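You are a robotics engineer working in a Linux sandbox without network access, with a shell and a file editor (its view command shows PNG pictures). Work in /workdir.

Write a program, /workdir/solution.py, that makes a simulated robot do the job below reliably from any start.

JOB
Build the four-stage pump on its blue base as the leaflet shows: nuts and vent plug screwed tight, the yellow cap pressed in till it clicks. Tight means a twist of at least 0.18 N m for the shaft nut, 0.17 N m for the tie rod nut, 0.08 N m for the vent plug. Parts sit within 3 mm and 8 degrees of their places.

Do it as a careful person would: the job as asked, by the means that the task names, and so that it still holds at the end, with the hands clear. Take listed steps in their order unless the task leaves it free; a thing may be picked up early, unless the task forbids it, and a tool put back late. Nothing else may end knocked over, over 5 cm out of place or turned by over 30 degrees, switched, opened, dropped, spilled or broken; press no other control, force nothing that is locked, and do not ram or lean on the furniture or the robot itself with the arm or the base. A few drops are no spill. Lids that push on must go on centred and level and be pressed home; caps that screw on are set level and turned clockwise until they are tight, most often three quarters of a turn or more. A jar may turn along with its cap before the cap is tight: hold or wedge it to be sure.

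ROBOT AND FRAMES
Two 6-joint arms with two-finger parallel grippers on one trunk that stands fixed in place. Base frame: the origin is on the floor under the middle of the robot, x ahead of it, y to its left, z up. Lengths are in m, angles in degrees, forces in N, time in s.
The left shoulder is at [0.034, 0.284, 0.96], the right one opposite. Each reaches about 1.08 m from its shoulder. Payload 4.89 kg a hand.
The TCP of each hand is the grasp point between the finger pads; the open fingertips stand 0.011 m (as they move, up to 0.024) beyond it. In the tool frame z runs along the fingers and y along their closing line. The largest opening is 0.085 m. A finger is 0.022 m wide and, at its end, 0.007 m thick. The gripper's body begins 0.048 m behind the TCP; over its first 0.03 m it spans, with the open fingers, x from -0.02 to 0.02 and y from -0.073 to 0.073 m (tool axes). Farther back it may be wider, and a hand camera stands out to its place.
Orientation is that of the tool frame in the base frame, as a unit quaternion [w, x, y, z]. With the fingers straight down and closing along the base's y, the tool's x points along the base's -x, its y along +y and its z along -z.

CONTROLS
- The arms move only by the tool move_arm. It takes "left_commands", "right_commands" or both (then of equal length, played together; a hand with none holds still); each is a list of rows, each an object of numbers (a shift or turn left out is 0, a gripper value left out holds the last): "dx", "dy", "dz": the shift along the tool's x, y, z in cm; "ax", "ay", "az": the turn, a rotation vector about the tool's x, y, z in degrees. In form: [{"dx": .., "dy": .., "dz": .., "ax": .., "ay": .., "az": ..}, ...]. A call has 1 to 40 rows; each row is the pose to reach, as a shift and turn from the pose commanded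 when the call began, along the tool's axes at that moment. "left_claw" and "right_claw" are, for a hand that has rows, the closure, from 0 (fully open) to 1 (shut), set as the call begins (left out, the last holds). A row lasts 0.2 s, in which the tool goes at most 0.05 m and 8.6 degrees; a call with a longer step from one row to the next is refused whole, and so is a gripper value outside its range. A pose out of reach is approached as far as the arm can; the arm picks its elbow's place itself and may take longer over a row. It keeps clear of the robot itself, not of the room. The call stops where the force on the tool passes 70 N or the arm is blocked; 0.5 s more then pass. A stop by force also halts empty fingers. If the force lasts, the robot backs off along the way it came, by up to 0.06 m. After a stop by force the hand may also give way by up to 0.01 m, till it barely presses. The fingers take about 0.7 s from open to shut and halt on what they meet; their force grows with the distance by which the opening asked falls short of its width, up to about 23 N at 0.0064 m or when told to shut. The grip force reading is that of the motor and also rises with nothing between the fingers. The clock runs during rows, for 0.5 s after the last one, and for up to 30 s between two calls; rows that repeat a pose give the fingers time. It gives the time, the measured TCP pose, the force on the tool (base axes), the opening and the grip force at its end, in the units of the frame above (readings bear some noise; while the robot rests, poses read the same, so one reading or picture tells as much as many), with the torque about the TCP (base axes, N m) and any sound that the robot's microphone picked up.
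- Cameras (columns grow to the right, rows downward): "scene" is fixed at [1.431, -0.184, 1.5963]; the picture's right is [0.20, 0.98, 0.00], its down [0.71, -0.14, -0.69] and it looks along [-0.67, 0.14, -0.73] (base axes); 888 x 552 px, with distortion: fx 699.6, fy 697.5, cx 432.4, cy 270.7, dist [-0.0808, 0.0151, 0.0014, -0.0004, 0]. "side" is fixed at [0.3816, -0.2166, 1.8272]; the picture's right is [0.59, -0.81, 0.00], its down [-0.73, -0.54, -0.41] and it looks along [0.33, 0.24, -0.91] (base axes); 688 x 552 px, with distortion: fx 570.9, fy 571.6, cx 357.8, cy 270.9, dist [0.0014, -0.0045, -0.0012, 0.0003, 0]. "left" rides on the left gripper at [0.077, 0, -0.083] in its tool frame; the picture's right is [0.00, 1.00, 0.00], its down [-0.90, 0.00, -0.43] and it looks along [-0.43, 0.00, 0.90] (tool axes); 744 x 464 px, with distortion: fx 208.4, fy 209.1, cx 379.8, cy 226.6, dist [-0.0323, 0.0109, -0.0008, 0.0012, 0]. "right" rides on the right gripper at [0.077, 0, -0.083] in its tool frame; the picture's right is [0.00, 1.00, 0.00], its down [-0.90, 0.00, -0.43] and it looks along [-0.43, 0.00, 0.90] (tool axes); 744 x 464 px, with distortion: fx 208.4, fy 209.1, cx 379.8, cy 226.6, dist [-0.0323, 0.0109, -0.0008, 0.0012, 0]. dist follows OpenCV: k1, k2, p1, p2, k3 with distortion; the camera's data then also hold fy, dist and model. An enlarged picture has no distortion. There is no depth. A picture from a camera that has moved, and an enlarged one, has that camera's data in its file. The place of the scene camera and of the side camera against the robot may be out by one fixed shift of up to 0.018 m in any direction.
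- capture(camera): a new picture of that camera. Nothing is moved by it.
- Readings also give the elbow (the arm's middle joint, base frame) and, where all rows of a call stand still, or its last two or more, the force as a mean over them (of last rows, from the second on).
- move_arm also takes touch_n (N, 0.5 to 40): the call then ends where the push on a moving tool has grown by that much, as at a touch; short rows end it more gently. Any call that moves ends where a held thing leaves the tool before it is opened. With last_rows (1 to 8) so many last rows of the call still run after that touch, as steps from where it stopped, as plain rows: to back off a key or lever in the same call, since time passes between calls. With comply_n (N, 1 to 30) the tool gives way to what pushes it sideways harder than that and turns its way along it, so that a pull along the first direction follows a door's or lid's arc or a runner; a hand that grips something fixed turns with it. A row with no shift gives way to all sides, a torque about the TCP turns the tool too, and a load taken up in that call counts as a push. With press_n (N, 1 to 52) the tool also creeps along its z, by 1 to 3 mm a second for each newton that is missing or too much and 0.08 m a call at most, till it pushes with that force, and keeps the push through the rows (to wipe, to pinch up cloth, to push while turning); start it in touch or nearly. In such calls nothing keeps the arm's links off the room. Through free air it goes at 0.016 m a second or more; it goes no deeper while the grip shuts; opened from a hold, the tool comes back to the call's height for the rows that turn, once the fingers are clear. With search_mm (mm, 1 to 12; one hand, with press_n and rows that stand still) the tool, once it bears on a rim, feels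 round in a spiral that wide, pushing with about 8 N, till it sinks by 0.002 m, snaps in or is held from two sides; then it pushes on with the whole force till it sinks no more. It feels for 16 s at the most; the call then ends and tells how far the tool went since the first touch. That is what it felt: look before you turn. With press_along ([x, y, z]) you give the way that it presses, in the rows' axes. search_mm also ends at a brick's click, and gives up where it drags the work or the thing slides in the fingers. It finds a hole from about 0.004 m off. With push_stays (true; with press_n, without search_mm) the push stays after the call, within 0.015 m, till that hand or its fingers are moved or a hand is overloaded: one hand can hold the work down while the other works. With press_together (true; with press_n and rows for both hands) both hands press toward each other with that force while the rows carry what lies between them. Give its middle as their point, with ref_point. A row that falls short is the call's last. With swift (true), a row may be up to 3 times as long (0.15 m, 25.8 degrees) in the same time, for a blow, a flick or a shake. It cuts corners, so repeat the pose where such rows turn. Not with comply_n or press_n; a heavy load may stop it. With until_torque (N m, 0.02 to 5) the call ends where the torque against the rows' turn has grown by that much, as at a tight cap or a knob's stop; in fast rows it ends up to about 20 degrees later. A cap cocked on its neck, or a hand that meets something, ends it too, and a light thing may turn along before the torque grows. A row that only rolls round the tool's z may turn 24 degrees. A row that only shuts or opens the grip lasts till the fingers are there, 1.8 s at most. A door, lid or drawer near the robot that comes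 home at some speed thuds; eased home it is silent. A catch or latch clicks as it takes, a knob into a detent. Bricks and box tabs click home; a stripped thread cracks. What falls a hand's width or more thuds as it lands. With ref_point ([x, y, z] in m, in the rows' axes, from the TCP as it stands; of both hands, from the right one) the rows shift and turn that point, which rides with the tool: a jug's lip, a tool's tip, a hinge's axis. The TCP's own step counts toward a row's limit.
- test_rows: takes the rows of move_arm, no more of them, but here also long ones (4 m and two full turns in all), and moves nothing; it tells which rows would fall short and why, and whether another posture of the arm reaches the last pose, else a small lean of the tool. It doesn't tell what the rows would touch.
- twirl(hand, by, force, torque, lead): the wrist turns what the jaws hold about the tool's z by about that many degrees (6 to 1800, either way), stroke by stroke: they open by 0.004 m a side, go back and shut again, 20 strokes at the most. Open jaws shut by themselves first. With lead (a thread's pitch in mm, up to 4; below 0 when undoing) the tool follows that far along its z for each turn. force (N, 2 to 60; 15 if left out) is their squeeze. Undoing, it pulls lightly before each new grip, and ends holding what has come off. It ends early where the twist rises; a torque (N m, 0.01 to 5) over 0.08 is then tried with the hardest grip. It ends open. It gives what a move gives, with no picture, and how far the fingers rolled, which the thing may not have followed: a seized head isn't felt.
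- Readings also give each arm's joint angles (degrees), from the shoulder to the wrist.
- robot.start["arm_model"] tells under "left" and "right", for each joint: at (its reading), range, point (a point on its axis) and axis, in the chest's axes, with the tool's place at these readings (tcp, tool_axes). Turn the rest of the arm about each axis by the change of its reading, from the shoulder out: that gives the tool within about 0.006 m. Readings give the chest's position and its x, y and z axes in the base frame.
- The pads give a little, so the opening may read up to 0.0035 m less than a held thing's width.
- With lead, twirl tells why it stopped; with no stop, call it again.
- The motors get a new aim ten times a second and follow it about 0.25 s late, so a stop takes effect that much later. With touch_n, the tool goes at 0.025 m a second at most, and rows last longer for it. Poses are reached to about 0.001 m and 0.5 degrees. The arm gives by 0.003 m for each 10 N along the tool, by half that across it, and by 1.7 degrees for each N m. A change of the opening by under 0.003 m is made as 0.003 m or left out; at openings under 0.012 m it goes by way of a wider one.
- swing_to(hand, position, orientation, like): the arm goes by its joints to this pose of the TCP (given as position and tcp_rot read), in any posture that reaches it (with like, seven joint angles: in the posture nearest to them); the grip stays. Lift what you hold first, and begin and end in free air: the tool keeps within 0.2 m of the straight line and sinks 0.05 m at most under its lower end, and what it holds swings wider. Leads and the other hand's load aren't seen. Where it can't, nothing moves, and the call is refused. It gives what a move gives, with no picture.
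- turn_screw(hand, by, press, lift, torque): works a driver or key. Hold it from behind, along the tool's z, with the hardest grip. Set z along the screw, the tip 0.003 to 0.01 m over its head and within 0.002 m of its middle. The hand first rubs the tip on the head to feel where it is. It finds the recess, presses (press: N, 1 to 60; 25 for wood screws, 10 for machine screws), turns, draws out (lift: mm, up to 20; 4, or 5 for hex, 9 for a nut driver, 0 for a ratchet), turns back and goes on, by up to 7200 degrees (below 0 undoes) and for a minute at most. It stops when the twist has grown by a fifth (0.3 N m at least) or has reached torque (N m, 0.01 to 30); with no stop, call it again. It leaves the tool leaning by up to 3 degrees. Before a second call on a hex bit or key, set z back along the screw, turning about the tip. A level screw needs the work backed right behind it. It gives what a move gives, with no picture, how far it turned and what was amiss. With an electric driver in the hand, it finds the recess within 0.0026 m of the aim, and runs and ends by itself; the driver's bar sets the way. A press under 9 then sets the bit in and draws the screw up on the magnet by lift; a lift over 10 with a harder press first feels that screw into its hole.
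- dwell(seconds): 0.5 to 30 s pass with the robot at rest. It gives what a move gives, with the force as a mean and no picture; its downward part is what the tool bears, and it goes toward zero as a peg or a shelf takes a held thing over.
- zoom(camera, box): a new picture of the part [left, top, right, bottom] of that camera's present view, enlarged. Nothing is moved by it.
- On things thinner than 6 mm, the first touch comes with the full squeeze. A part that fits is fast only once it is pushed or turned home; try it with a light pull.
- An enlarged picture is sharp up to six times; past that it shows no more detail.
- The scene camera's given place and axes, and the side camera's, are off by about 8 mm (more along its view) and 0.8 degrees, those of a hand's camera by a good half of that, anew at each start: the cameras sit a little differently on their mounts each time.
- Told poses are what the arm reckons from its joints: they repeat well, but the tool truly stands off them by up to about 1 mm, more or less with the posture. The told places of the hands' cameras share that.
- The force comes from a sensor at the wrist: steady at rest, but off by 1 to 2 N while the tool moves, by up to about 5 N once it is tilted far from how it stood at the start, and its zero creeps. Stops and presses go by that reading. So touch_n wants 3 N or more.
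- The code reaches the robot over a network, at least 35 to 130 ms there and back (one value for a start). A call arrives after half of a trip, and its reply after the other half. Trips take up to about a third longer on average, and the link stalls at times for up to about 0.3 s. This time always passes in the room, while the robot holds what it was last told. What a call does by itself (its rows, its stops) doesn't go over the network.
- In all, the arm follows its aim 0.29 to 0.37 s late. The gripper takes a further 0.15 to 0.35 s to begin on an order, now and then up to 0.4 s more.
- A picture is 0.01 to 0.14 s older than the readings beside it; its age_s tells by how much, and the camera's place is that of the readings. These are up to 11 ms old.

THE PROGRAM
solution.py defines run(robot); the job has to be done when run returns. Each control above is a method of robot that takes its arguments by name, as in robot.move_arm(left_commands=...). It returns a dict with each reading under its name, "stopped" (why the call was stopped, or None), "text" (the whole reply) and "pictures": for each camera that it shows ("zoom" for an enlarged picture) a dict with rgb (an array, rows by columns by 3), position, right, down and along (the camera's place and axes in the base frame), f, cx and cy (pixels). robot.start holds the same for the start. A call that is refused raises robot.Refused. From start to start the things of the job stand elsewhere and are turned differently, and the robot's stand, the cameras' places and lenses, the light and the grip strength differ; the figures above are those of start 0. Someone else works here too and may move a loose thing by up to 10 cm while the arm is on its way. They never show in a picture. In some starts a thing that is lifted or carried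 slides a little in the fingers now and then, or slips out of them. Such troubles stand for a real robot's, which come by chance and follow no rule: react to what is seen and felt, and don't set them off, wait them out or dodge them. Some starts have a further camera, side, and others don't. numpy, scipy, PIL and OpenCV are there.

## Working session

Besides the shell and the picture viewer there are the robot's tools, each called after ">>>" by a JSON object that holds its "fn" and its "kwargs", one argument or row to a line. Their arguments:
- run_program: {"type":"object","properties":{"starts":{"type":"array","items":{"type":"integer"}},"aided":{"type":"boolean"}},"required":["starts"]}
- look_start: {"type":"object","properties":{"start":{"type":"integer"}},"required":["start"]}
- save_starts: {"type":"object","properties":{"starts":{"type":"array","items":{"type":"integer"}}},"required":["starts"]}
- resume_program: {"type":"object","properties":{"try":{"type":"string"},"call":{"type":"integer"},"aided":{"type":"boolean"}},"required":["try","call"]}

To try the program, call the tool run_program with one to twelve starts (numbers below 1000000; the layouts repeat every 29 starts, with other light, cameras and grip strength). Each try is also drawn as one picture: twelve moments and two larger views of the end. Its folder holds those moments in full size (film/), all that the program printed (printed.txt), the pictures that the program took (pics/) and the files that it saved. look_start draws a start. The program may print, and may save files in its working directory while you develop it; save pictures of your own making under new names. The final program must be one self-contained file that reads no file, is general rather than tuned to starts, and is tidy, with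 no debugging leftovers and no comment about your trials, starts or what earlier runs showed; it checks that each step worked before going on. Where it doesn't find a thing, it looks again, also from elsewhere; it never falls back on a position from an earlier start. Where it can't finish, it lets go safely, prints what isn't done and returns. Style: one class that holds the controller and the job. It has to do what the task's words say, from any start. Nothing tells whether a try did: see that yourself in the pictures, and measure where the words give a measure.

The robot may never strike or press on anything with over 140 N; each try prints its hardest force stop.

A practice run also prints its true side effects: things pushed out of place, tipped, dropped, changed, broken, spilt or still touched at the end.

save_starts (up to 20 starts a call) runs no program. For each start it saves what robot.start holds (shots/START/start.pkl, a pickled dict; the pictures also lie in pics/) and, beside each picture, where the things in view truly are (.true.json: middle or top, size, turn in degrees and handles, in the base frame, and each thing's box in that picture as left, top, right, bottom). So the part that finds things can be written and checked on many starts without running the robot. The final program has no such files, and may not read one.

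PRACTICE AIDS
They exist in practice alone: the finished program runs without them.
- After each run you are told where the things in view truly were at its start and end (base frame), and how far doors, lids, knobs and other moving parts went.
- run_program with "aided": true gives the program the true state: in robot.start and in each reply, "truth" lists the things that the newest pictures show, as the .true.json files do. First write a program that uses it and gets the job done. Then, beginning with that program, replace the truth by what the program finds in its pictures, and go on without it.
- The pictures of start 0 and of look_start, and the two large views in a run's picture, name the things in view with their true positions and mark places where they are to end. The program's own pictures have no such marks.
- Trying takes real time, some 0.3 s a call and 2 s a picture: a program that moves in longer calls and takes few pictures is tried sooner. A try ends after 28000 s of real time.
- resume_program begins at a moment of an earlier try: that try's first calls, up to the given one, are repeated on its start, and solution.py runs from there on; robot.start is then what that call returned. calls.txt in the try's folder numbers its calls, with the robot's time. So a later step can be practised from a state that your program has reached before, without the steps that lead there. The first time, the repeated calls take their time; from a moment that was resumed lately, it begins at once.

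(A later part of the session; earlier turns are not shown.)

>>> {"fn": "run_program", "kwargs": {
  "starts": [25,40]
}}

```text
start 25: the program ran to its end; ended at 1614 s after 791 calls; force stops 0; side effects: none; picture: runs/037_start25/film.png
truly, at the start (base frame, m): stage impeller middle [0.72, 0.219, 0.745], turned 9.0 degrees; stage sleeve middle [0.851, 0.216, 0.745], turned -125.0 degrees; stage chamber middle [0.823, -0.151, 0.752], turned -118.0 degrees; stage impeller middle [0.915, 0.15, 0.745], turned -151.0 degrees; stage sleeve middle [0.799, 0.019, 0.745], turned 35.0 degrees; stage chamber middle [0.708, -0.369, 0.752], turned -81.0 degrees; stage impeller middle [0.729, 0.086, 0.745], turned -150.0 degrees; stage sleeve middle [0.803, 0.336, 0.745], turned -156.0 degrees; stage chamber middle [0.955, -0.316, 0.752], turned -126.0 degrees; stage impeller middle [0.82, 0.159, 0.745], turned -6.0 degrees; stage sleeve middle [0.81, 0.263, 0.745], turned -151.0 degrees; stage chamber middle [0.768, -0.271, 0.752], turned -127.0 degrees; discharge head middle [0.704, -0.146, 0.76], turned -126.0 degrees; shaft nut middle [0.726, 0.381, 0.747], turned -36.0 degrees; tie rod nut middle [0.745, 0.025, 0.747], turned 171.0 degrees; tie rod nut middle [0.794, 0.067, 0.747], turned 122.0 degrees
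truly, at the end (base frame, m): stage impeller middle [0.885, 0.0, 0.809], turned -50.0 degrees; stage sleeve middle [0.885, 0.0, 0.798], turned 179.0 degrees; stage chamber middle [0.885, 0.0, 0.79], turned -167.0 degrees; stage impeller middle [0.885, 0.0, 0.787], turned 157.0 degrees; stage sleeve middle [0.885, 0.0, 0.842], turned 94.0 degrees; stage chamber middle [0.885, 0.0, 0.812], turned -23.0 degrees; stage impeller middle [0.885, 0.0, 0.831], turned -101.0 degrees; stage sleeve middle [0.885, 0.0, 0.82], turned 146.0 degrees; stage chamber middle [0.886, 0.0, 0.834], turned -56.0 degrees; stage impeller middle [0.885, 0.0, 0.853], turned -48.0 degrees; stage sleeve middle [0.885, 0.0, 0.864], turned 157.0 degrees; stage chamber middle [0.886, 0.0, 0.856], turned -67.0 degrees; discharge head middle [0.885, 0.0, 0.897], turned -90.0 degrees; shaft nut middle [0.885, 0.0, 0.877], turned -81.0 degrees; tie rod nut middle [0.745, 0.025, 0.747], turned 171.0 degrees; tie rod nut middle [0.794, 0.067, 0.747], turned 122.0 degrees
discharge head: it is caught over its seat
discharge head: it is caught over its seat
discharge head: it is caught over its seat
discharge head: it is caught over its seat
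discharge head: it is caught over its seat
discharge head: it is caught over its seat
discharge head: it is caught over its seat
discharge head: it is caught over its seat
discharge head: it is caught over its seat
discharge head: it is caught over its seat
Not fitted: discharge head, tie rod nut, tie rod nut, vent plug, cap
fitted 13 calls 791 t 1614.4 cpu 91

start 40: the program ran to its end; ended at 1367 s after 627 calls; force stops 0; side effects: none; picture: runs/037_start40/film.png
truly, at the start (base frame, m): stage impeller middle [0.852, 0.503, 0.745], turned 159.0 degrees; stage sleeve middle [0.954, 0.284, 0.745], turned 8.0 degrees; stage chamber middle [0.786, -0.031, 0.752], turned 97.0 degrees; stage impeller middle [0.773, 0.16, 0.745], turned 62.0 degrees; stage sleeve middle [0.891, 0.378, 0.745], turned 28.0 degrees; stage chamber middle [0.867, -0.281, 0.752], turned 154.0 degrees; stage impeller middle [0.755, 0.318, 0.745], turned 36.0 degrees; stage sleeve middle [0.945, 0.334, 0.745], turned 128.0 degrees; stage chamber middle [0.721, -0.295, 0.752], turned 160.0 degrees; stage impeller middle [0.792, 0.391, 0.745], turned 92.0 degrees; stage sleeve middle [0.825, 0.318, 0.745], turned 38.0 degrees; stage chamber middle [0.808, -0.131, 0.752], turned 78.0 degrees; discharge head middle [0.93, -0.018, 0.76], turned 21.0 degrees; shaft nut middle [0.759, 0.535, 0.747], turned -102.0 degrees; tie rod nut middle [0.795, 0.229, 0.747], turned 85.0 degrees; tie rod nut middle [0.772, 0.043, 0.747], turned 11.0 degrees
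truly, at the end (base frame, m): stage impeller middle [0.885, 0.149, 0.831], turned -152.0 degrees; stage sleeve middle [0.885, 0.149, 0.864], turned 57.0 degrees; stage chamber middle [0.884, 0.15, 0.79], turned 135.0 degrees; stage impeller middle [0.885, 0.15, 0.809], turned 99.0 degrees; stage sleeve middle [0.885, 0.15, 0.82], turned 68.0 degrees; stage chamber middle [0.885, 0.149, 0.856], turned -157.0 degrees; stage impeller middle [0.884, 0.15, 0.853], turned 84.0 degrees; stage sleeve middle [0.884, 0.15, 0.842], turned 177.0 degrees; stage chamber middle [0.884, 0.149, 0.834], turned -104.0 degrees; stage impeller middle [0.885, 0.15, 0.787], turned 133.0 degrees; stage sleeve middle [0.885, 0.15, 0.798], turned 73.0 degrees; stage chamber middle [0.884, 0.149, 0.812], turned 136.0 degrees; discharge head middle [0.885, 0.15, 0.886], turned -90.0 degrees; shaft nut middle [0.885, 0.15, 0.877], turned 32.0 degrees; tie rod nut middle [0.885, 0.197, 0.903], turned 95.0 degrees; tie rod nut middle [0.885, 0.103, 0.903], turned -46.0 degrees
chamber: it slipped out of the fingers
shaft nut: it slipped out of the fingers
discharge head: it slipped out of the fingers
fitted 18 calls 627 t 1367.0 cpu 106
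```

```bash
cd /workdir && awk '/STEP 13/{c++} c>=1 && c<=2' runs/037_start25/log.txt | cut -c1-230 | head -90
```

```text
STEP 13 discharge head at call 273 
PLAN left discharge head [ 703.72 -145.69  740.      0.      0.    -36.02] 0.80 take [-86.02  10.  ] goal False 
  274 t613.3 pick l 16  [704.2, -147.5, 821.3, -85.6, 10.1] F[0.8, 1.0, -0.6] T-0.01 gap 33.9 @933
  275 t615.1 pick l 1 claw=0.13 [704.3, -147.4, 820.9, -85.6, 10.1] F[0.5, 0.7, -0.6] T0.01 gap 74.1 @935
  276 pick zoom @935
  277 t616.5 pick l 1  [705.5, -145.9, 815.0, -85.6, 10.1] F[0.3, 1.2, -1.1] T0.02 gap 74.1 @937
  278 t619.1 pick l 1 touch_n=8 [704.3, -145.7, 770.9, -86.1, 10.0] F[0.4, 0.8, -1.0] T0.0 gap 74.1 @938
  279 t621.1 close_on l 1 claw=1.0 [704.2, -145.6, 771.0, -86.1, 10.0] F[0.5, 1.2, -1.0] T0.01 gap 59.7 @941
  280 pick zoom @942
  281 t626.5 carry l 21  [884.2, -0.0, 940.3, -47.0, 9.8] F[0.1, 1.4, -3.7] T-0.01 gap 59.7 @949
  282 has_slid zoom @950
  283 t628.0 insert l 1  [883.6, 0.0, 929.7, -47.0, 9.7] F[0.3, 0.8, -4.0] T0.01 gap 59.7 @952
  284 t629.7 insert l 9 touch_n=5 [883.7, -0.1, 921.3, -47.1, 9.6] F[-0.7, 1.1, -2.5] T-0.07 gap 59.7 stopped in row 5 (left hand): the force on the tool changed by as much as was asked; the commanded pose now lies on the row's li
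  285 t634.0 push_down l 6 press_n=6 search_mm=4 [882.0, 0.5, 913.0, -48.1, 7.7] F[0.2, 0.7, -1.3] T-0.05 gap 59.7 the left tool went since the first touch: [-0.0018, 0.0004, -0.0084] stopped in row 6 (left hand): it sank and bear
  286 t635.0 insert l 1  [881.7, 1.1, 913.5, -47.7, 9.5] F[-4.4, 2.3, -2.7] T-0.36 gap 59.7 @986
  287 t636.2 insert l 5 touch_n=5 [881.7, 1.3, 913.2, -47.8, 10.0] F[-1.5, 1.0, -2.6] T-0.03 gap 59.7 stopped in row 3 (left hand): the force on the tool changed by as much as was asked; the commanded pose now lies on the row's li
  288 t637.2 insert l 1  [881.7, 1.3, 913.2, -47.8, 9.9] F[-3.2, 1.7, -4.0] T-0.25 gap 59.7 @997
  289 t638.4 insert l 5 touch_n=5 [881.8, 1.3, 913.2, -47.8, 9.9] F[-2.8, 1.8, -3.5] T-0.28 gap 59.7 stopped in row 3 (left hand): the force on the tool changed by as much as was asked; the commanded pose now lies on the row's lin
  290 t639.4 insert l 1  [881.8, 1.3, 913.2, -47.8, 9.8] F[-3.1, 1.7, -4.0] T-0.6 gap 59.7 @1009
  291 t640.5 insert l 5 touch_n=5 [881.8, 1.3, 913.3, -47.7, 9.8] F[-2.0, 0.9, -3.1] T-0.39 gap 59.7 stopped in row 3 (left hand): the force on the tool changed by as much as was asked; the commanded pose now lies on the row's lin
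  292 t641.5 insert l 1  [881.8, 1.3, 913.3, -47.7, 9.7] F[-3.1, 1.0, -4.1] T-0.53 gap 59.7 @1020
  293 has_slid zoom @1021
SLID discharge head call 293 [ 3.67 -0.03 -1.78] [-0.38 14.29  0.23] 0.82 
  294 t643.5 insert l 3 touch_n=25 [883.8, 3.8, 913.8, -48.7, 23.6] F[-0.2, 4.4, -26.9] T-0.14 gap 60.0 @1031
  295 t645.8 release l 1 claw=0.2 [882.9, 3.8, 914.3, -48.9, 23.9] F[0.2, 1.9, -0.7] T-0.08 gap 68.4 @1042
  296 glance zoom @1043
GLANCE failed discharge head call 296 
  297 t648.3 gauge l 8  [847.3, 13.6, 965.0, -44.9, 0.5] F[0.4, 0.9, 0.1] T0.01 gap 68.4 @1045
  298 t649.9 gauge l 1 claw=0.0 [847.2, 13.5, 965.1, -44.9, 0.5] F[0.4, 0.8, -0.1] T0.01 gap 85.2 @1046
  299 gauge zoom @1046
  300 t654.0 gauge l 16  [847.0, 13.3, 954.2, 45.0, 0.3] F[0.5, 0.2, -0.1] T0.02 gap 85.2 @1049
  301 gauge zoom @1050
GAUGE discharge head call 301 15.74 
  302 t659.3 straddle l 16  [880.7, 2.4, 942.0, -39.5, 7.0] F[0.0, 0.5, -0.6] T0.03 gap 85.2 @1054
  303 t660.7 straddle l 1 claw=0.2 [880.7, 2.4, 941.9, -39.5, 7.0] F[0.1, 0.7, -0.3] T0.02 gap 68.4 @1055
  304 t662.0 straddle l 1 touch_n=8 [885.4, 0.3, 937.6, -40.0, 7.1] F[0.0, 1.1, -0.6] T0.0 gap 68.4 @1055
  305 t663.8 straddle l 1 touch_n=8 [884.8, 0.7, 912.1, -40.0, 7.0] F[0.4, 1.2, -0.7] T0.0 gap 68.4 @1057
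  306 t666.1 close_on l 1 claw=1.0 [884.7, 0.4, 912.6, -40.0, 7.1] F[-0.6, 0.7, 0.0] T0.01 gap 62.1 @1065
  307 t668.0 close_on l 1 claw=0.2 [884.7, 0.5, 912.6, -40.0, 7.1] F[-0.2, 1.0, -0.3] T0.02 gap 68.4 @1070
  308 t670.1 gauge l 7  [847.5, 13.0, 954.5, -44.8, 0.1] F[0.3, 0.4, 0.0] T0.02 gap 68.4 @1071
  309 t671.5 gauge l 1 claw=0.0 [847.5, 13.1, 954.4, -44.8, 0.1] F[0.2, 0.4, -0.1] T0.03 gap 85.2 @1072
  310 gauge zoom @1073
  311 t675.6 gauge l 16  [847.0, 13.3, 954.6, 45.0, -0.3] F[0.4, 0.6, -0.3] T0.02 gap 85.2 @1075
  312 gauge zoom @1076
GAUGE discharge head call 312 15.39 
  313 t680.9 straddle l 16  [880.5, 1.6, 941.7, -39.5, 6.8] F[-0.4, 0.4, -0.3] T0.03 gap 85.2 @1081
  314 t682.4 straddle l 1 claw=0.2 [880.5, 1.5, 941.5, -39.9, 6.8] F[-0.3, 0.6, -0.4] T0.01 gap 68.1 @1082
  315 t683.5 straddle l 1 touch_n=8 [884.7, 0.8, 936.8, -39.9, 6.8] F[0.2, 0.7, -0.2] T0.0 gap 68.1 @1083
  316 t685.3 straddle l 1 touch_n=8 [885.1, 0.5, 912.0, -39.6, 7.1] F[0.7, 1.1, -0.2] T0.0 gap 68.1 @1084
  317 t687.5 close_on l 1 claw=1.0 [884.9, 0.3, 912.7, -39.6, 7.1] F[0.1, 0.9, -0.3] T0.08 gap 62.1 @1093
  318 t688.9 close_on l 1 claw=0.2 [884.9, 0.3, 912.7, -39.6, 7.1] F[0.4, 0.9, -0.3] T0.01 gap 68.1 @1097
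  319 t691.1 gauge l 7  [847.7, 13.4, 954.6, -44.9, 0.0] F[0.4, 0.2, -0.1] T0.01 gap 68.1 @1098
  320 t692.5 gauge l 1 claw=0.0 [847.7, 13.3, 954.3, -44.9, 0.0] F[0.3, 0.1, -0.1] T0.0 gap 85.2 @1099
  321 gauge zoom @1100
  322 t696.6 gauge l 16  [846.6, 13.8, 954.3, 45.0, 0.3] F[0.3, 0.8, 0.1] T0.0 gap 85.2 @1103
  323 gauge zoom @1103
GAUGE discharge head call 323 15.99 
  324 t701.9 straddle l 16  [880.1, 2.2, 942.9, -39.7, 7.1] F[0.2, 0.7, 0.0] T0.01 gap 85.2 @1108
  325 t703.2 straddle l 1 claw=0.2 [880.1, 2.2, 942.7, -39.7, 7.1] F[0.3, 0.8, 0.0] T0.0 gap 68.1 @1109
  326 t704.3 straddle l 1 touch_n=8 [885.2, 0.2, 937.8, -39.7, 7.1] F[0.3, 0.7, -0.7] T-0.01 gap 68.1 @1110
  327 t706.1 straddle l 1 touch_n=8 [885.3, 0.6, 912.5, -39.7, 7.1] F[0.1, 0.4, -0.2] T0.03 gap 68.1 @1111
  328 t708.2 close_on l 1 claw=1.0 [885.1, 0.3, 912.9, -39.7, 7.1] F[0.2, 0.6, 2.7] T-0.03 gap 62.1 @1120
  329 t710.0 close_on l 1 claw=0.2 [885.3, 0.4, 912.0, -39.7, 7.1] F[0.1, 0.7, 0.1] T0.02 gap 68.1 @1125
  330 t712.2 gauge l 7  [847.4, 13.3, 954.9, -45.1, 0.0] F[0.4, 0.3, -0.6] T0.03 gap 68.1 @1126
  331 t713.8 gauge l 1 claw=0.0 [847.4, 13.4, 954.7, -45.1, -0.0] F[0.5, 0.4, -0.5] T0.03 gap 85.2 @1127
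  332 gauge zoom @1128
  333 t718.2 gauge l 17  [846.8, 13.7, 954.0, 44.8, -0.3] F[0.5, 0.6, 0.0] T0.01 gap 85.2 @1131
  334 gauge zoom @1132
GAUGE discharge head call 334 15.83 
  335 t723.4 straddle l 16  [879.8, 2.0, 942.8, -39.6, 6.8] F[-0.1, 0.7, -0.1] T0.02 gap 85.2 @1137
  336 t724.8 straddle l 1 claw=0.2 [879.7, 2.0, 942.6, -39.6, 6.8] F[0.1, 0.9, -0.1] T0.01 gap 68.1 @1138
  337 t725.9 straddle l 1 touch_n=8 [885.4, 0.8, 937.6, -39.5, 7.0] F[-0.2, 0.9, -0.6] T-0.01 gap 68.1 @1139
  338 t727.7 straddle l 1 touch_n=8 [885.3, -0.4, 912.4, -40.0, 7.1] F[0.0, 0.5, -0.3] T0.0 gap 68.1 @1140
  339 t730.0 close_on l 1 claw=1.0 [885.3, -0.1, 912.2, -40.0, 7.1] F[0.1, 0.6, 0.0] T-0.05 gap 62.1 @1150
  340 t731.3 close_on l 1 claw=0.2 [885.3, -0.1, 912.3, -39.9, 7.0] F[0.2, 0.8, -0.4] T-0.01 gap 68.4 @1154
HITCH 13 discharge head call 340 Misfit it is caught over its seat 
  341 t734.1 measure_base l 10  [845.2, 14.7, 962.7, -69.9, 0.1] F[0.1, 0.4, 0.1] T0.02 gap 68.4 @1157
  342 t735.5 measure_base l 1 claw=0.0 [845.2, 14.8, 962.5, -69.9, 0.1] F[0.2, 0.5, 0.5] T0.02 gap 85.2 @1158
  343 measure_base zoom @1158
  344 t739.2 measure_base l 14  [844.5, 14.4, 962.5, -0.2, 0.0] F[0.5, 0.3, 0.1] T0.02 gap 85.2 @1161
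  345 measure_base zoom @1162
  346 t743.1 measure_base l 14  [844.0, 13.9, 962.5, 70.0, -0.0] F[0.3, 0.3, -0.2] T0.02 gap 85.2 @1165
  347 measure_base zoom @1166
BASE call 347 left [885.09   0.46 740.37   0.     0.     0.12] 
STEP 13 discharge head at call 347 
  348 t745.7 gauge l 8  [842.8, 14.8, 966.7, 45.1, 0.0] F[0.5, 0.8, -0.2] T0.01 gap 85.2 @1168
  349 gauge zoom @1168
  350 t750.0 gauge l 17  [842.7, 14.6, 966.5, -45.1, -0.1] F[0.3, 0.7, -0.4] T0.02 gap 85.2 @1171
  351 gauge zoom @1172
GAUGE discharge head call 351 15.79 
```

```bash
cd /workdir && awk '/STEP 13/{c++} /STEP 14/{exit} c>=1' runs/037_start40/log.txt | cut -c1-200 | head -70; cat src/a_kinds.py
```

```text
STEP 13 discharge head at call 377 
PLAN right discharge head [929.89 -18.5  740.     0.     0.   111.56] 0.81 take [ 1.56 14.  ] goal [740.   140.   739.46  -0.    -0.   110.  ] 
  378 t846.7 park l 27  [558.0, 518.4, 1020.5, 0.3, 0.1] F[1.3, 1.0, -0.2] T0.01 gap 34.6 @1148
  379 t854.1 pick r 33  [929.8, -16.8, 822.0, 1.9, 13.7] F[-0.7, 0.7, -0.7] T-0.01 gap 74.1 @1153
  380 pick zoom @1154
  381 t855.7 pick r 1  [930.4, -18.3, 814.2, 1.5, 14.2] F[-0.7, 0.7, -0.3] T-0.02 gap 74.1 @1156
  382 t858.2 pick r 1 touch_n=8 [930.3, -17.3, 770.9, 1.5, 14.2] F[-0.9, 0.8, -0.8] T-0.02 gap 74.1 @1157
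  383 t860.4 close_on r 1 claw=1.0 [930.4, -17.6, 771.1, 1.6, 14.2] F[0.4, 0.3, -0.5] T-0.04 gap 60.0 @1161
  384 pick zoom @1162
  385 t865.2 carry r 17  [740.5, 140.4, 821.2, 0.1, 14.0] F[-0.7, 0.7, -3.5] T-0.03 gap 60.0 @1169
  386 has_slid zoom @1170
  387 t868.6 set_down r 2 touch_n=5 [740.3, 140.7, 771.2, 0.0, 14.0] F[-0.9, 1.2, -3.7] T-0.02 gap 60.0 @1175
  388 t869.9 release r 1 claw=0.13 [740.3, 140.7, 771.3, 0.1, 14.0] F[-0.6, 0.9, -0.7] T-0.02 gap 74.5 @1177
  389 t878.1 park r 37  [559.2, -520.2, 1019.8, -0.2, 0.5] F[-0.3, 0.5, -0.7] T-0.02 gap 74.5 @1183
PLAN left discharge head [740.27 140.43 739.46   0.     0.   109.86] 0.83 take [-0.14  0.  ] goal False 
  390 t883.7 pick l 24  [739.5, 139.0, 819.2, -0.1, -0.2] F[0.8, 0.2, 0.0] T0.02 gap 34.6 @1186
  391 t885.3 pick l 1 claw=0.13 [739.4, 139.1, 819.3, -0.1, -0.2] F[0.5, 0.2, 0.3] T0.03 gap 74.5 @1187
  392 pick zoom @1188
  393 t886.8 pick l 1  [739.5, 140.3, 814.2, -0.1, -0.2] F[0.5, 0.9, 0.3] T0.01 gap 74.5 @1190
  394 t889.3 pick l 1 touch_n=8 [740.0, 140.3, 769.7, -0.1, 0.2] F[0.8, 0.3, -0.1] T0.02 gap 74.5 @1191
  395 t891.5 close_on l 1 claw=1.0 [739.8, 139.8, 769.5, -0.1, 0.2] F[1.1, 2.4, 0.1] T0.02 gap 60.0 @1194
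  396 pick zoom @1195
  397 t897.0 carry l 30  [764.6, 145.8, 938.9, -107.2, 0.0] F[0.0, 0.7, -0.7] T0.01 gap 20.9 stopped in row 22 (left hand): the held thing left the tool; the commanded pose is now the measured one @12
  398 t898.7 release l 1 claw=0.2 [764.6, 145.8, 939.0, -107.2, 0.0] F[1.0, 0.3, -0.8] T0.0 gap 68.0 @1204
HITCH 13 discharge head call 398 Hitch it slipped out of the fingers 
STEP 13 discharge head at call 398 
  399 t903.3 overlook l 19  [764.0, 145.6, 1010.4, 0.0, 0.0] F[1.2, 0.8, -0.4] T0.0 gap 68.0 @1207
  400 t905.0 overlook l 1 claw=0.8 [764.0, 145.6, 1010.5, 0.0, 0.0] F[1.6, 0.8, -0.4] T0.01 gap 17.1 @1208
  401 overlook zoom @1209
  402 t910.3 examine l 18  [730.2, 140.2, 825.4, -99.8, 0.2] F[1.4, 0.5, -0.1] T0.02 gap 17.1 @1214
  403 t912.1 examine l 1 claw=0.0 [730.2, 140.2, 825.6, -99.8, 0.1] F[1.3, 0.5, 0.3] T0.03 gap 85.1 @1215
  404 examine zoom @1216
  405 t916.6 examine l 18  [730.1, 140.3, 825.5, -0.2, 0.1] F[1.3, 0.8, 0.5] T0.03 gap 85.1 @1219
  406 examine zoom @1219
  407 t921.0 examine l 18  [730.2, 140.3, 825.5, 99.7, 0.1] F[1.0, 0.7, -0.4] T0.03 gap 85.1 @1222
  408 examine zoom @1223
EXAMINE discharge head call 408 [730.22 140.57 750.47] 0 True [734.15 140.76 740.47] tilt 0 score 0.83 level 0.0 
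PLAN left discharge head [734.15 140.76 740.47   0.     0.    -6.64] 0.83 take [43.36  0.  ] goal False 
  409 t945.4 pick l 12  [734.1, 140.7, 820.2, 43.4, -0.1] F[0.4, 1.1, 0.2] T0.02 gap 85.1 @1260
  410 t946.7 pick l 1 claw=0.13 [734.2, 140.7, 820.2, 43.4, -0.1] F[0.2, 1.2, 0.2] T0.02 gap 74.5 @1260
  411 pick zoom @1261
  412 t948.4 pick l 1  [733.9, 140.7, 812.9, 43.4, -0.1] F[0.7, 0.9, 0.2] T0.02 gap 74.5 @1263
  413 t950.9 pick l 1 touch_n=8 [734.4, 140.6, 769.5, 43.4, -0.1] F[0.7, 1.1, 0.1] T0.02 gap 74.5 @1265
  414 t953.0 close_on l 1 claw=1.0 [734.4, 140.6, 769.6, 43.4, -0.1] F[0.6, 0.0, -0.2] T0.02 gap 59.7 @1268
  415 pick zoom @1269
  416 t957.2 carry l 15  [884.6, 149.4, 940.6, 49.8, 0.2] F[0.8, 0.2, -3.3] T0.02 gap 59.7 @1276
  417 has_slid zoom @1277
  418 t958.6 insert l 1  [884.4, 149.3, 929.3, 49.8, 0.2] F[0.4, 0.3, -3.6] T0.02 gap 59.7 @1279
  419 t961.2 insert l 9 touch_n=5 [884.4, 149.5, 895.6, 49.8, 0.2] F[1.5, 1.3, -2.0] T0.04 gap 59.7 @1287
  420 t963.0 release l 1 claw=0.2 [884.5, 149.4, 895.6, 49.8, -0.1] F[1.0, 1.1, 0.0] T0.01 gap 68.4 @1293
  421 glance zoom @1294
# The parts

class Drum(NamedTuple):
    """An upright cylinder."""
    radius: float
    bottom: float
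    top: float
    centre: tuple = (0, 0)

    def points(self):
        """Points on its side and its top."""
        rings = [(self.radius, z) for z in np.linspace(self.top, self.bottom, int(self.top - self.bottom) // 7 + 2)]
        rings += [(radius, self.top) for radius in np.arange(self.radius - 6, 0, -6.0)]
        return np.vstack([ring(radius, z, self.centre, int(radius) + 5)[:, :3] for radius, z in rings])

    def hides(self, points, eye):
        """Whether the line from each point to the eye passes through the drum."""
        sight, offset = eye - points, points[:, :2] - self.centre
        ends = (np.array([[self.bottom + 0.3], [self.top - 0.3]]) - points[:, 2]) / (sight[:, 2] + 1e-9)
        first, last = np.sort(np.clip(ends, 0, 1), axis=0)
        nearest = np.clip(-np.sum(offset * sight[:, :2], axis=1) / np.sum(sight[:, :2] ** 2, axis=1), first, last)
        return (last > first) & (np.hypot(*(offset + nearest[:, None] * sight[:, :2]).T) < self.radius - 0.3)


def unhidden(edges, drums, eye):
    """The edge points whose line of sight passes through none of the drums."""
    return edges[~np.any([drum.hides(edges[:, :3], eye) for drum in drums], axis=0)]


@dataclass(frozen=True)
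class Kind:
    """The look and the measures of one kind of part."""
    name: str
    colour: str
    grip: float   # height of the fingertips over the part's foot when it is held
    face: tuple   # (radius, height) of a ring on the top face that shows the colour
    drums: tuple  # what the part is made up of, the gripped drum first
    rims: tuple   # its round edges, as arguments of ring

    @property
    def radius(self):
        return self.drums[0].radius

    @property
    def height(self):
        return max(drum.top for drum in self.drums)

    @property
    def waist(self):
        """The height of the gripped drum's middle."""
        return (self.drums[0].bottom + self.drums[0].top) / 2

    @property
    def extent(self):
        return max(drum.radius + np.hypot(*drum.centre) for drum in self.drums)

    @cached_property
    def points(self):
        return np.vstack([drum.points() for drum in self.drums])

    def resembles(self, other):
        return self.colour == other.colour and abs(self.radius - other.radius) < 3

    def lying(self, middle, yaw, tilt):
        """The pose with the gripped drum's middle at this point, tipped over toward the yaw."""
        return upright(middle, yaw) @ pose(turn=(0, tilt, 0)) @ pose((0, 0, -self.waist))

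    def edges(self, eye):
        """The edges that show from the eye, both in the part's frame."""
        edges = [ring(*rim) for rim in self.rims] + [flanks(*drum, eye) for drum in self.drums]
        return unhidden(np.vstack(edges), self.drums, eye)


@dataclass(eq=False)
class Part:
    kind: Kind
    pose: np.ndarray
    score: float = 1.0  # how well the pictures bear it out
    sure: bool = True   # whether its kind and its attitude are beyond doubt
    level: float = 0.0  # how far over the bench it lies

    @property
    def middle(self):
        return apply(self.pose, (0, 0, self.kind.waist))

    @property
    def points(self):
        return apply(self.pose, self.kind.points)

    @property
    def standing(self):
        return tilt_of(self.pose) < 10

    @property
    def flat(self):
        """Whether it lies on a face rather than on its side."""
        return abs(tilt_of(self.pose) - 90) > 50

    @property
    def bottom(self):
        return self.points[:, 2].min()

    def overlaps(self, other):
        return norm((self.middle - other.middle)[:2]) < 0.8 * (self.kind.radius + other.kind.radius)

    def rest_on(self, bench):
        """Sets the pose to rights: at its level over the bench, and quite upright if it stands."""
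        if self.standing:
            self.pose = upright(self.middle, yaw_of(self.pose))
        self.pose = shifted(self.pose, (bench + self.level - self.bottom) * UP)


@dataclass(frozen=True)
class Step:
    """The fitting of one part."""
    kind: Kind
    seat: tuple          # where its foot ends, in the base's frame
    entry: float         # the height of its foot as it begins to go on or in
    rest: float = 0.0    # how far over the seat it comes to rest until it is screwed or pressed
    pitch: float = 0.0
    torque: float = 0.0  # N m


# The base's frame has its origin on the bench under the shaft, and the inlet toward -x.
PLATE = (48.0, 72.0, 10.0)
RODS = ((0, 47), (0, -47))
ROD_TOP = 174.0
SHAFT_TOP = 144.0
HEAD_SEAT = 126.0
BODY = Drum(37, 10, 38)
INLET = Drum(14, 10, 38, (-48, 0))
POSTS = (Drum(5, 44, 127), Drum(4, 128, SHAFT_TOP), *(Drum(3, 25, ROD_TOP, rod) for rod in RODS))
BASE_POINTS = np.vstack([np.mgrid[-1:1:14j, -1:1:21j, 1:2].reshape(3, -1).T * PLATE]
                        + [drum.points() for drum in (BODY, INLET, *POSTS)])
CROWN_POINTS = Drum(58, 150, 195).points()  # where a lost part may hang
VENT = Drum(8, 30, 40, (-18.7, 0))
PORT = Drum(13, 30, 38, (14.3, 0))
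LUG_POINTS = np.vstack([Drum(12, 22, 30, rod).points() for rod in RODS])

IMPELLER = Kind("impeller", "yellow", 1.0, (18, 7.3), (Drum(23.5, 0, 7.3), Drum(8, 7, 11)),
                ((23.4, 0), (23.6, 7.5), (12, 7.7), (8, 10.7), (5.5, 0)))
SLEEVE = Kind("sleeve", "black", 1.2, (6.8, 11), (Drum(8.5, 0, 11),), ((8.5, 0), (8.5, 11)))
CHAMBER = Kind("chamber", "grey", 9.0, (24.5, 25), (Drum(30, 0, 22), Drum(26, 21, 25)),
               ((30, 0), (30, 22), (11, 25), (27.3, 0)))
SHAFT_NUT = Kind("shaft nut", "grey", 5.5, (9, 14), (Drum(13, 4, 14), Drum(8, 0, 5)),
                 ((13.1, 4), (13.1, 14), (5.1, 14), (8, 0), (5.1, 0)))
HEAD = Kind("discharge head", "blue", 10.0, (26, 30),
            (Drum(30, 0, 30), VENT, PORT, *(Drum(9, 22, 30, rod) for rod in RODS)),
            ((30, 0), (26.4, 0), (30, 29.7), (8, 40, VENT.centre), (13, 38, PORT.centre),
             *((radius, z, rod, 24) for rod in RODS for radius in (4.5, 9) for z in (22, 30))))
ROD_NUT = Kind("tie rod nut", "yellow", 3.0, (7.5, 14), (Drum(11, 4, 14), Drum(7, 0, 5)),
               ((11, 4), (11, 14), (4.1, 14), (7, 0), (4.1, 0)))
PLUG = Kind("vent plug", "red", 9.0, (6, 19), (Drum(10, 7, 19), Drum(4, 0, 8)),
            ((10, 7), (10, 18), (9.05, 19), (3.3, 0)))
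CAP = Kind("cap", "yellow", 7.0, (7, 15), (Drum(12, 6, 15), Drum(8, 0, 7)),
           ((12, 6), (12, 14), (11.05, 15), (7.5, 0)))
KINDS = (CHAMBER, HEAD, IMPELLER, SHAFT_NUT, CAP, ROD_NUT, PLUG, SLEEVE)

TIES = tuple(Step(ROD_NUT, (*rod, HEAD_SEAT + 30), ROD_TOP, 6.0, 1.0, 0.17) for rod in RODS)
STEPS = (
    *(Step(kind, (0, 0, height + 22 * stage), SHAFT_TOP) for stage in range(4)
      for kind, height in ((IMPELLER, 42.0), (SLEEVE, 53.0), (CHAMBER, 38.0))),
    Step(SHAFT_NUT, (0, 0, 130.0), SHAFT_TOP, 7.0, 1.25, 0.18),
    Step(HEAD, (0, 0, HEAD_SEAT), ROD_TOP - 22),
    *TIES,
    Step(PLUG, (*VENT.centre, HEAD_SEAT + VENT.top - 6.4), HEAD_SEAT + VENT.top, 3.0, 1.0, 0.08),
    Step(CAP, (*PORT.centre, HEAD_SEAT + PORT.top - 6), HEAD_SEAT + PORT.top, 1.5),
)


def plate_edges(eye):
    """The outline of the base's plate."""
    x, y, z = PLATE
    corners = np.array([(x, -y, z - 2), (x, y, z - 2), (-x, y, z - 2), (-x, -y, z - 2)])
    edges = []
    for a, b in zip(corners, np.roll(corners, -1, axis=0)):
        side = np.c_[np.linspace(a, b, 26)[1:-1], np.tile((b - a) / norm(b - a), (24, 1))]
        if np.cross(b - a, UP) @ (eye - a) > 0:
            side[:, 2] = 2
        edges.append(side)
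    return np.vstack(edges)


def base_edges(fitted, eye):
    """The edges of the plate, the seat, the shaft and the tie rods that the fitted parts leave in view."""
    rings = [ring(26, 40, count=96), ring(3, SHAFT_TOP, count=24)] + [ring(2.2, ROD_TOP, rod, 24) for rod in RODS]
    drums = [Drum(part.kind.radius, z, z + part.kind.height, (x, y))
             for part in fitted for x, y, z in [part.pose[:3, 3]]]
    return unhidden(np.vstack([plate_edges(eye)] + rings + [flanks(*post, eye) for post in POSTS]), [BODY] + drums, eye)
```

```bash
cd /workdir && for d in runs/015_* runs/017_* runs/021_* runs/034_*; do [ -f $d/log.txt ] || continue; echo "== $d"; awk '/STEP 13/{c=1} /STEP 14/{exit} c' $d/log.txt | grep -E "insert . [0-9]+ touch|search_mm|SLID|HITCH" | cut -c1-130; done 2>/dev/null | head -120
```

```text
== runs/015_start11
  316 t649.3 insert l 8 touch_n=5 [885.8, 148.9, 898.2, -110.0, 18.0] F[-2.6, -1.2, -1.8] T0.01 gap 60.0 @738
== runs/015_start12
  338 t728.5 insert r 8 touch_n=5 [834.7, 50.8, 897.7, -50.3, 21.9] F[-0.1, -1.8, -3.5] T0.09 gap 59.7 @778
== runs/015_start16
HITCH 13 discharge head call 319 Hitch it slipped out of the fingers 
HITCH 13 discharge head call 338 Hitch it slipped out of the fingers 
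SLID discharge head call 357 [-0.22  0.07  1.62] [ 0.   -0.14  2.79] 0.81 
  361 t854.4 insert r 8 touch_n=5 [835.5, 50.3, 897.5, 73.1, 4.0] F[-1.3, 1.0, -0.4] T-0.03 gap 59.7 @905
== runs/015_start18
SLID discharge head call 313 [ 1.73  1.39 -2.08] [-0.01  1.21  0.13] 0.68 
  329 t750.4 insert l 8 touch_n=5 [885.2, 98.8, 895.4, -130.8, 0.5] F[0.2, 1.4, -1.4] T0.03 gap 59.6 @836
== runs/015_start3
  300 t655.1 insert r 8 touch_n=5 [835.4, 50.0, 897.7, -49.9, 22.4] F[0.3, -0.2, -2.3] T-0.03 gap 59.6 @753
== runs/015_start5
  320 t683.7 insert l 8 touch_n=5 [834.4, 48.9, 897.5, -130.4, 17.8] F[0.5, -0.7, -1.7] T-0.08 gap 59.6 @769
== runs/017_start10
  306 t690.2 insert r 9 touch_n=5 [835.4, -0.7, 896.3, 129.9, -0.0] F[-0.7, -0.2, -2.8] T0.0 gap 59.6 @889
== runs/017_start13
HITCH 13 discharge head call 302 Hitch it is no longer where it was 
  325 t742.5 insert l 9 touch_n=5 [835.4, 100.5, 898.5, -129.8, 22.2] F[-0.1, 0.6, -1.6] T0.04 gap 59.6 @932
== runs/017_start14
HITCH 13 discharge head call 360 Hitch it slipped out of the fingers 
  383 t851.7 insert r 9 touch_n=5 [836.0, 149.5, 919.1, 60.1, 17.8] F[-0.6, 0.7, -5.5] T-0.07 gap 59.7 stopped in row 6 (right han
  385 t854.6 insert r 6 touch_n=5 [835.9, 149.4, 898.6, 60.2, 18.5] F[-0.5, 0.6, -3.1] T-0.04 gap 59.7 @1060
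== runs/017_start15
  305 t699.5 insert r 9 touch_n=5 [835.4, 49.4, 895.4, 70.0, 3.8] F[0.4, -0.3, -1.9] T0.03 gap 60.0 @891
== runs/017_start17
  321 t726.1 insert r 9 touch_n=5 [835.3, 49.8, 895.1, 50.0, 3.7] F[0.3, -0.4, -3.5] T0.01 gap 59.5 @914
== runs/017_start19
  335 t788.9 insert r 9 touch_n=5 [834.5, -49.9, 895.5, -129.8, -0.3] F[0.3, -0.2, -1.4] T0.01 gap 59.6 @1000
== runs/017_start47
  370 t811.7 insert l 9 touch_n=5 [885.5, 99.2, 917.5, -130.2, -0.3] F[0.7, 1.2, -3.0] T0.05 gap 59.6 stopped in row 6 (left hand)
  372 t813.7 insert l 7 touch_n=5 [885.3, 100.2, 915.7, -130.2, -0.2] F[-2.0, 2.9, -2.9] T0.03 gap 59.6 stopped in row 3 (left han
  374 t816.6 insert l 6 touch_n=5 [885.3, 100.4, 893.4, -130.1, -0.5] F[-0.2, 3.1, -2.0] T0.0 gap 59.6 @1076
== runs/017_start6
  291 t629.9 insert r 9 touch_n=5 [834.2, 49.2, 895.3, 49.7, 4.3] F[-0.2, 0.2, -1.2] T0.02 gap 59.6 @825
== runs/017_start7
  297 t670.0 insert r 9 touch_n=5 [835.4, 49.4, 895.9, 49.6, 4.1] F[-0.6, -1.0, -2.3] T0.03 gap 59.7 @935
== runs/017_start9
  328 t712.8 insert r 9 touch_n=5 [835.5, 50.1, 895.5, 69.8, 3.8] F[-0.3, 0.2, -1.9] T0.05 gap 60.1 @902
== runs/021_start29
  360 t830.4 insert r 9 touch_n=5 [835.2, -50.3, 895.1, 50.1, -0.3] F[-0.3, 0.4, -0.7] T0.02 gap 59.6 @1182
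== runs/021_start30
HITCH 13 discharge head call 349 Hitch it lies askew in the fingers 
  362 t787.5 insert r 9 touch_n=5 [835.6, -0.3, 894.6, -89.9, 0.0] F[-0.6, -0.4, -1.0] T0.04 gap 60.0 @1178
== runs/021_start31
  291 t665.8 insert r 9 touch_n=5 [835.6, 100.2, 896.4, 79.9, 13.9] F[-0.5, -0.1, -4.7] T0.0 gap 60.1 @1044
== runs/021_start33
  309 t666.5 insert l 9 touch_n=5 [834.5, 100.3, 895.2, -50.1, 0.0] F[-0.8, -0.7, -1.8] T-0.02 gap 59.5 stopped in row 9 (left han
== runs/021_start35
  319 t723.7 insert r 9 touch_n=5 [835.6, 49.8, 895.8, 50.0, 4.2] F[-0.3, -1.0, -1.2] T0.01 gap 59.7 @1087
== runs/021_start38
== runs/021_start41
  326 t738.2 insert r 9 touch_n=5 [836.4, 49.3, 898.1, -49.8, 22.3] F[-0.3, -1.2, -2.1] T-0.01 gap 59.5 @1147
== runs/021_start43
  285 t617.0 insert l 9 touch_n=5 [834.9, 150.3, 897.7, 119.5, 18.4] F[0.6, -0.7, -0.6] T0.03 gap 60.2 @988
== runs/021_start45
  312 t736.5 insert r 9 touch_n=5 [835.0, 51.0, 894.8, 69.7, 4.0] F[1.0, 0.2, -1.8] T-0.02 gap 60.0 @1142
== runs/021_start48
  321 t766.6 insert r 9 touch_n=5 [835.4, -50.4, 894.8, -129.9, 0.3] F[-0.2, -0.4, -1.6] T0.02 gap 59.6 @1124
== runs/034_start1
  367 t785.4 insert r 9 touch_n=5 [838.3, -0.8, 920.8, -90.2, 0.3] F[-0.5, 0.7, -1.2] T0.0 gap 59.9 stopped in row 5 (right hand):
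  368 t791.8 grope r 3 press_n=6 search_mm=4 [835.7, -1.3, 895.1, -90.2, 0.4] F[-0.1, 0.2, -1.1] T-0.01 gap 59.9 the right tool we
  370 t793.7 insert r 1 touch_n=5 [835.7, -1.3, 895.1, -90.2, 0.4] F[-0.3, 0.1, -2.5] T0.0 gap 59.9 @1093
== runs/034_start2
  338 t701.6 insert r 9 touch_n=5 [837.2, 101.8, 922.0, 79.9, 13.8] F[0.1, -0.8, -2.1] T0.02 gap 60.1 stopped in row 5 (right hand
  340 t703.7 insert r 7 touch_n=5 [836.1, 101.4, 921.3, 80.0, 14.3] F[-0.8, -0.8, -1.7] T0.05 gap 60.1 stopped in row 3 (right han
  342 t705.9 insert r 7 touch_n=5 [835.8, 101.4, 920.3, 80.3, 13.7] F[-4.0, -2.5, -2.2] T0.14 gap 60.1 stopped in row 3 (right han
  344 t709.0 insert r 6 touch_n=5 [836.0, 101.5, 901.1, 80.1, 13.9] F[0.7, 0.1, -0.9] T0.03 gap 60.1 stopped in row 6 (right hand)
== runs/034_start4
  352 t748.8 insert l 9 touch_n=5 [836.4, 101.7, 917.4, 50.4, -0.1] F[0.4, -2.2, -3.0] T-0.02 gap 59.7 stopped in row 5 (left hand
  354 t751.1 insert l 7 touch_n=5 [836.6, 101.6, 916.6, 50.4, -0.1] F[0.2, -1.4, -3.8] T-0.03 gap 59.7 stopped in row 3 (left hand
  356 t754.1 insert l 6 touch_n=5 [836.7, 102.0, 895.3, 50.1, -0.2] F[-1.7, -1.8, 0.0] T0.07 gap 59.7 @990
== runs/034_start8
  370 t795.0 insert r 9 touch_n=5 [834.7, 51.7, 920.9, -39.6, 13.9] F[-0.7, -3.1, -0.9] T0.01 gap 59.5 stopped in row 5 (right han
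  372 t797.5 insert r 7 touch_n=5 [834.8, 51.0, 910.9, -39.5, 13.8] F[-0.6, -3.6, -2.9] T-0.01 gap 59.5 stopped in row 5 (right ha
  374 t800.0 insert r 4 touch_n=5 [834.8, 50.5, 897.8, -39.3, 14.0] F[-0.3, -4.4, 0.0] T0.0 gap 59.5 @1099
```

```bash
cd /workdir && cat dev/mm.py; python3 dev/mm.py 3 620 037s25:282 037s25:293 037s25:296 037s25:299 037s25:301 037s25:345
```

```text
"""mm.py cols width run:call ..."""
from pv import *
fs=[];ls=[];C={}
for a in sys.argv[3:]:
    if ':' in a: r,a=a.split(':'); r=r.replace('s','_start'); C[r]=C.get(r) or views(r)
    n=min(n for n in C[r] if n>=int(a)); fs.append(C[r][n]['file']); ls.append(f"{r} {n} {C[r][n]['who']}")
mont(fs,'/tmp/m.png',int(sys.argv[1]),int(sys.argv[2]),ls)
```

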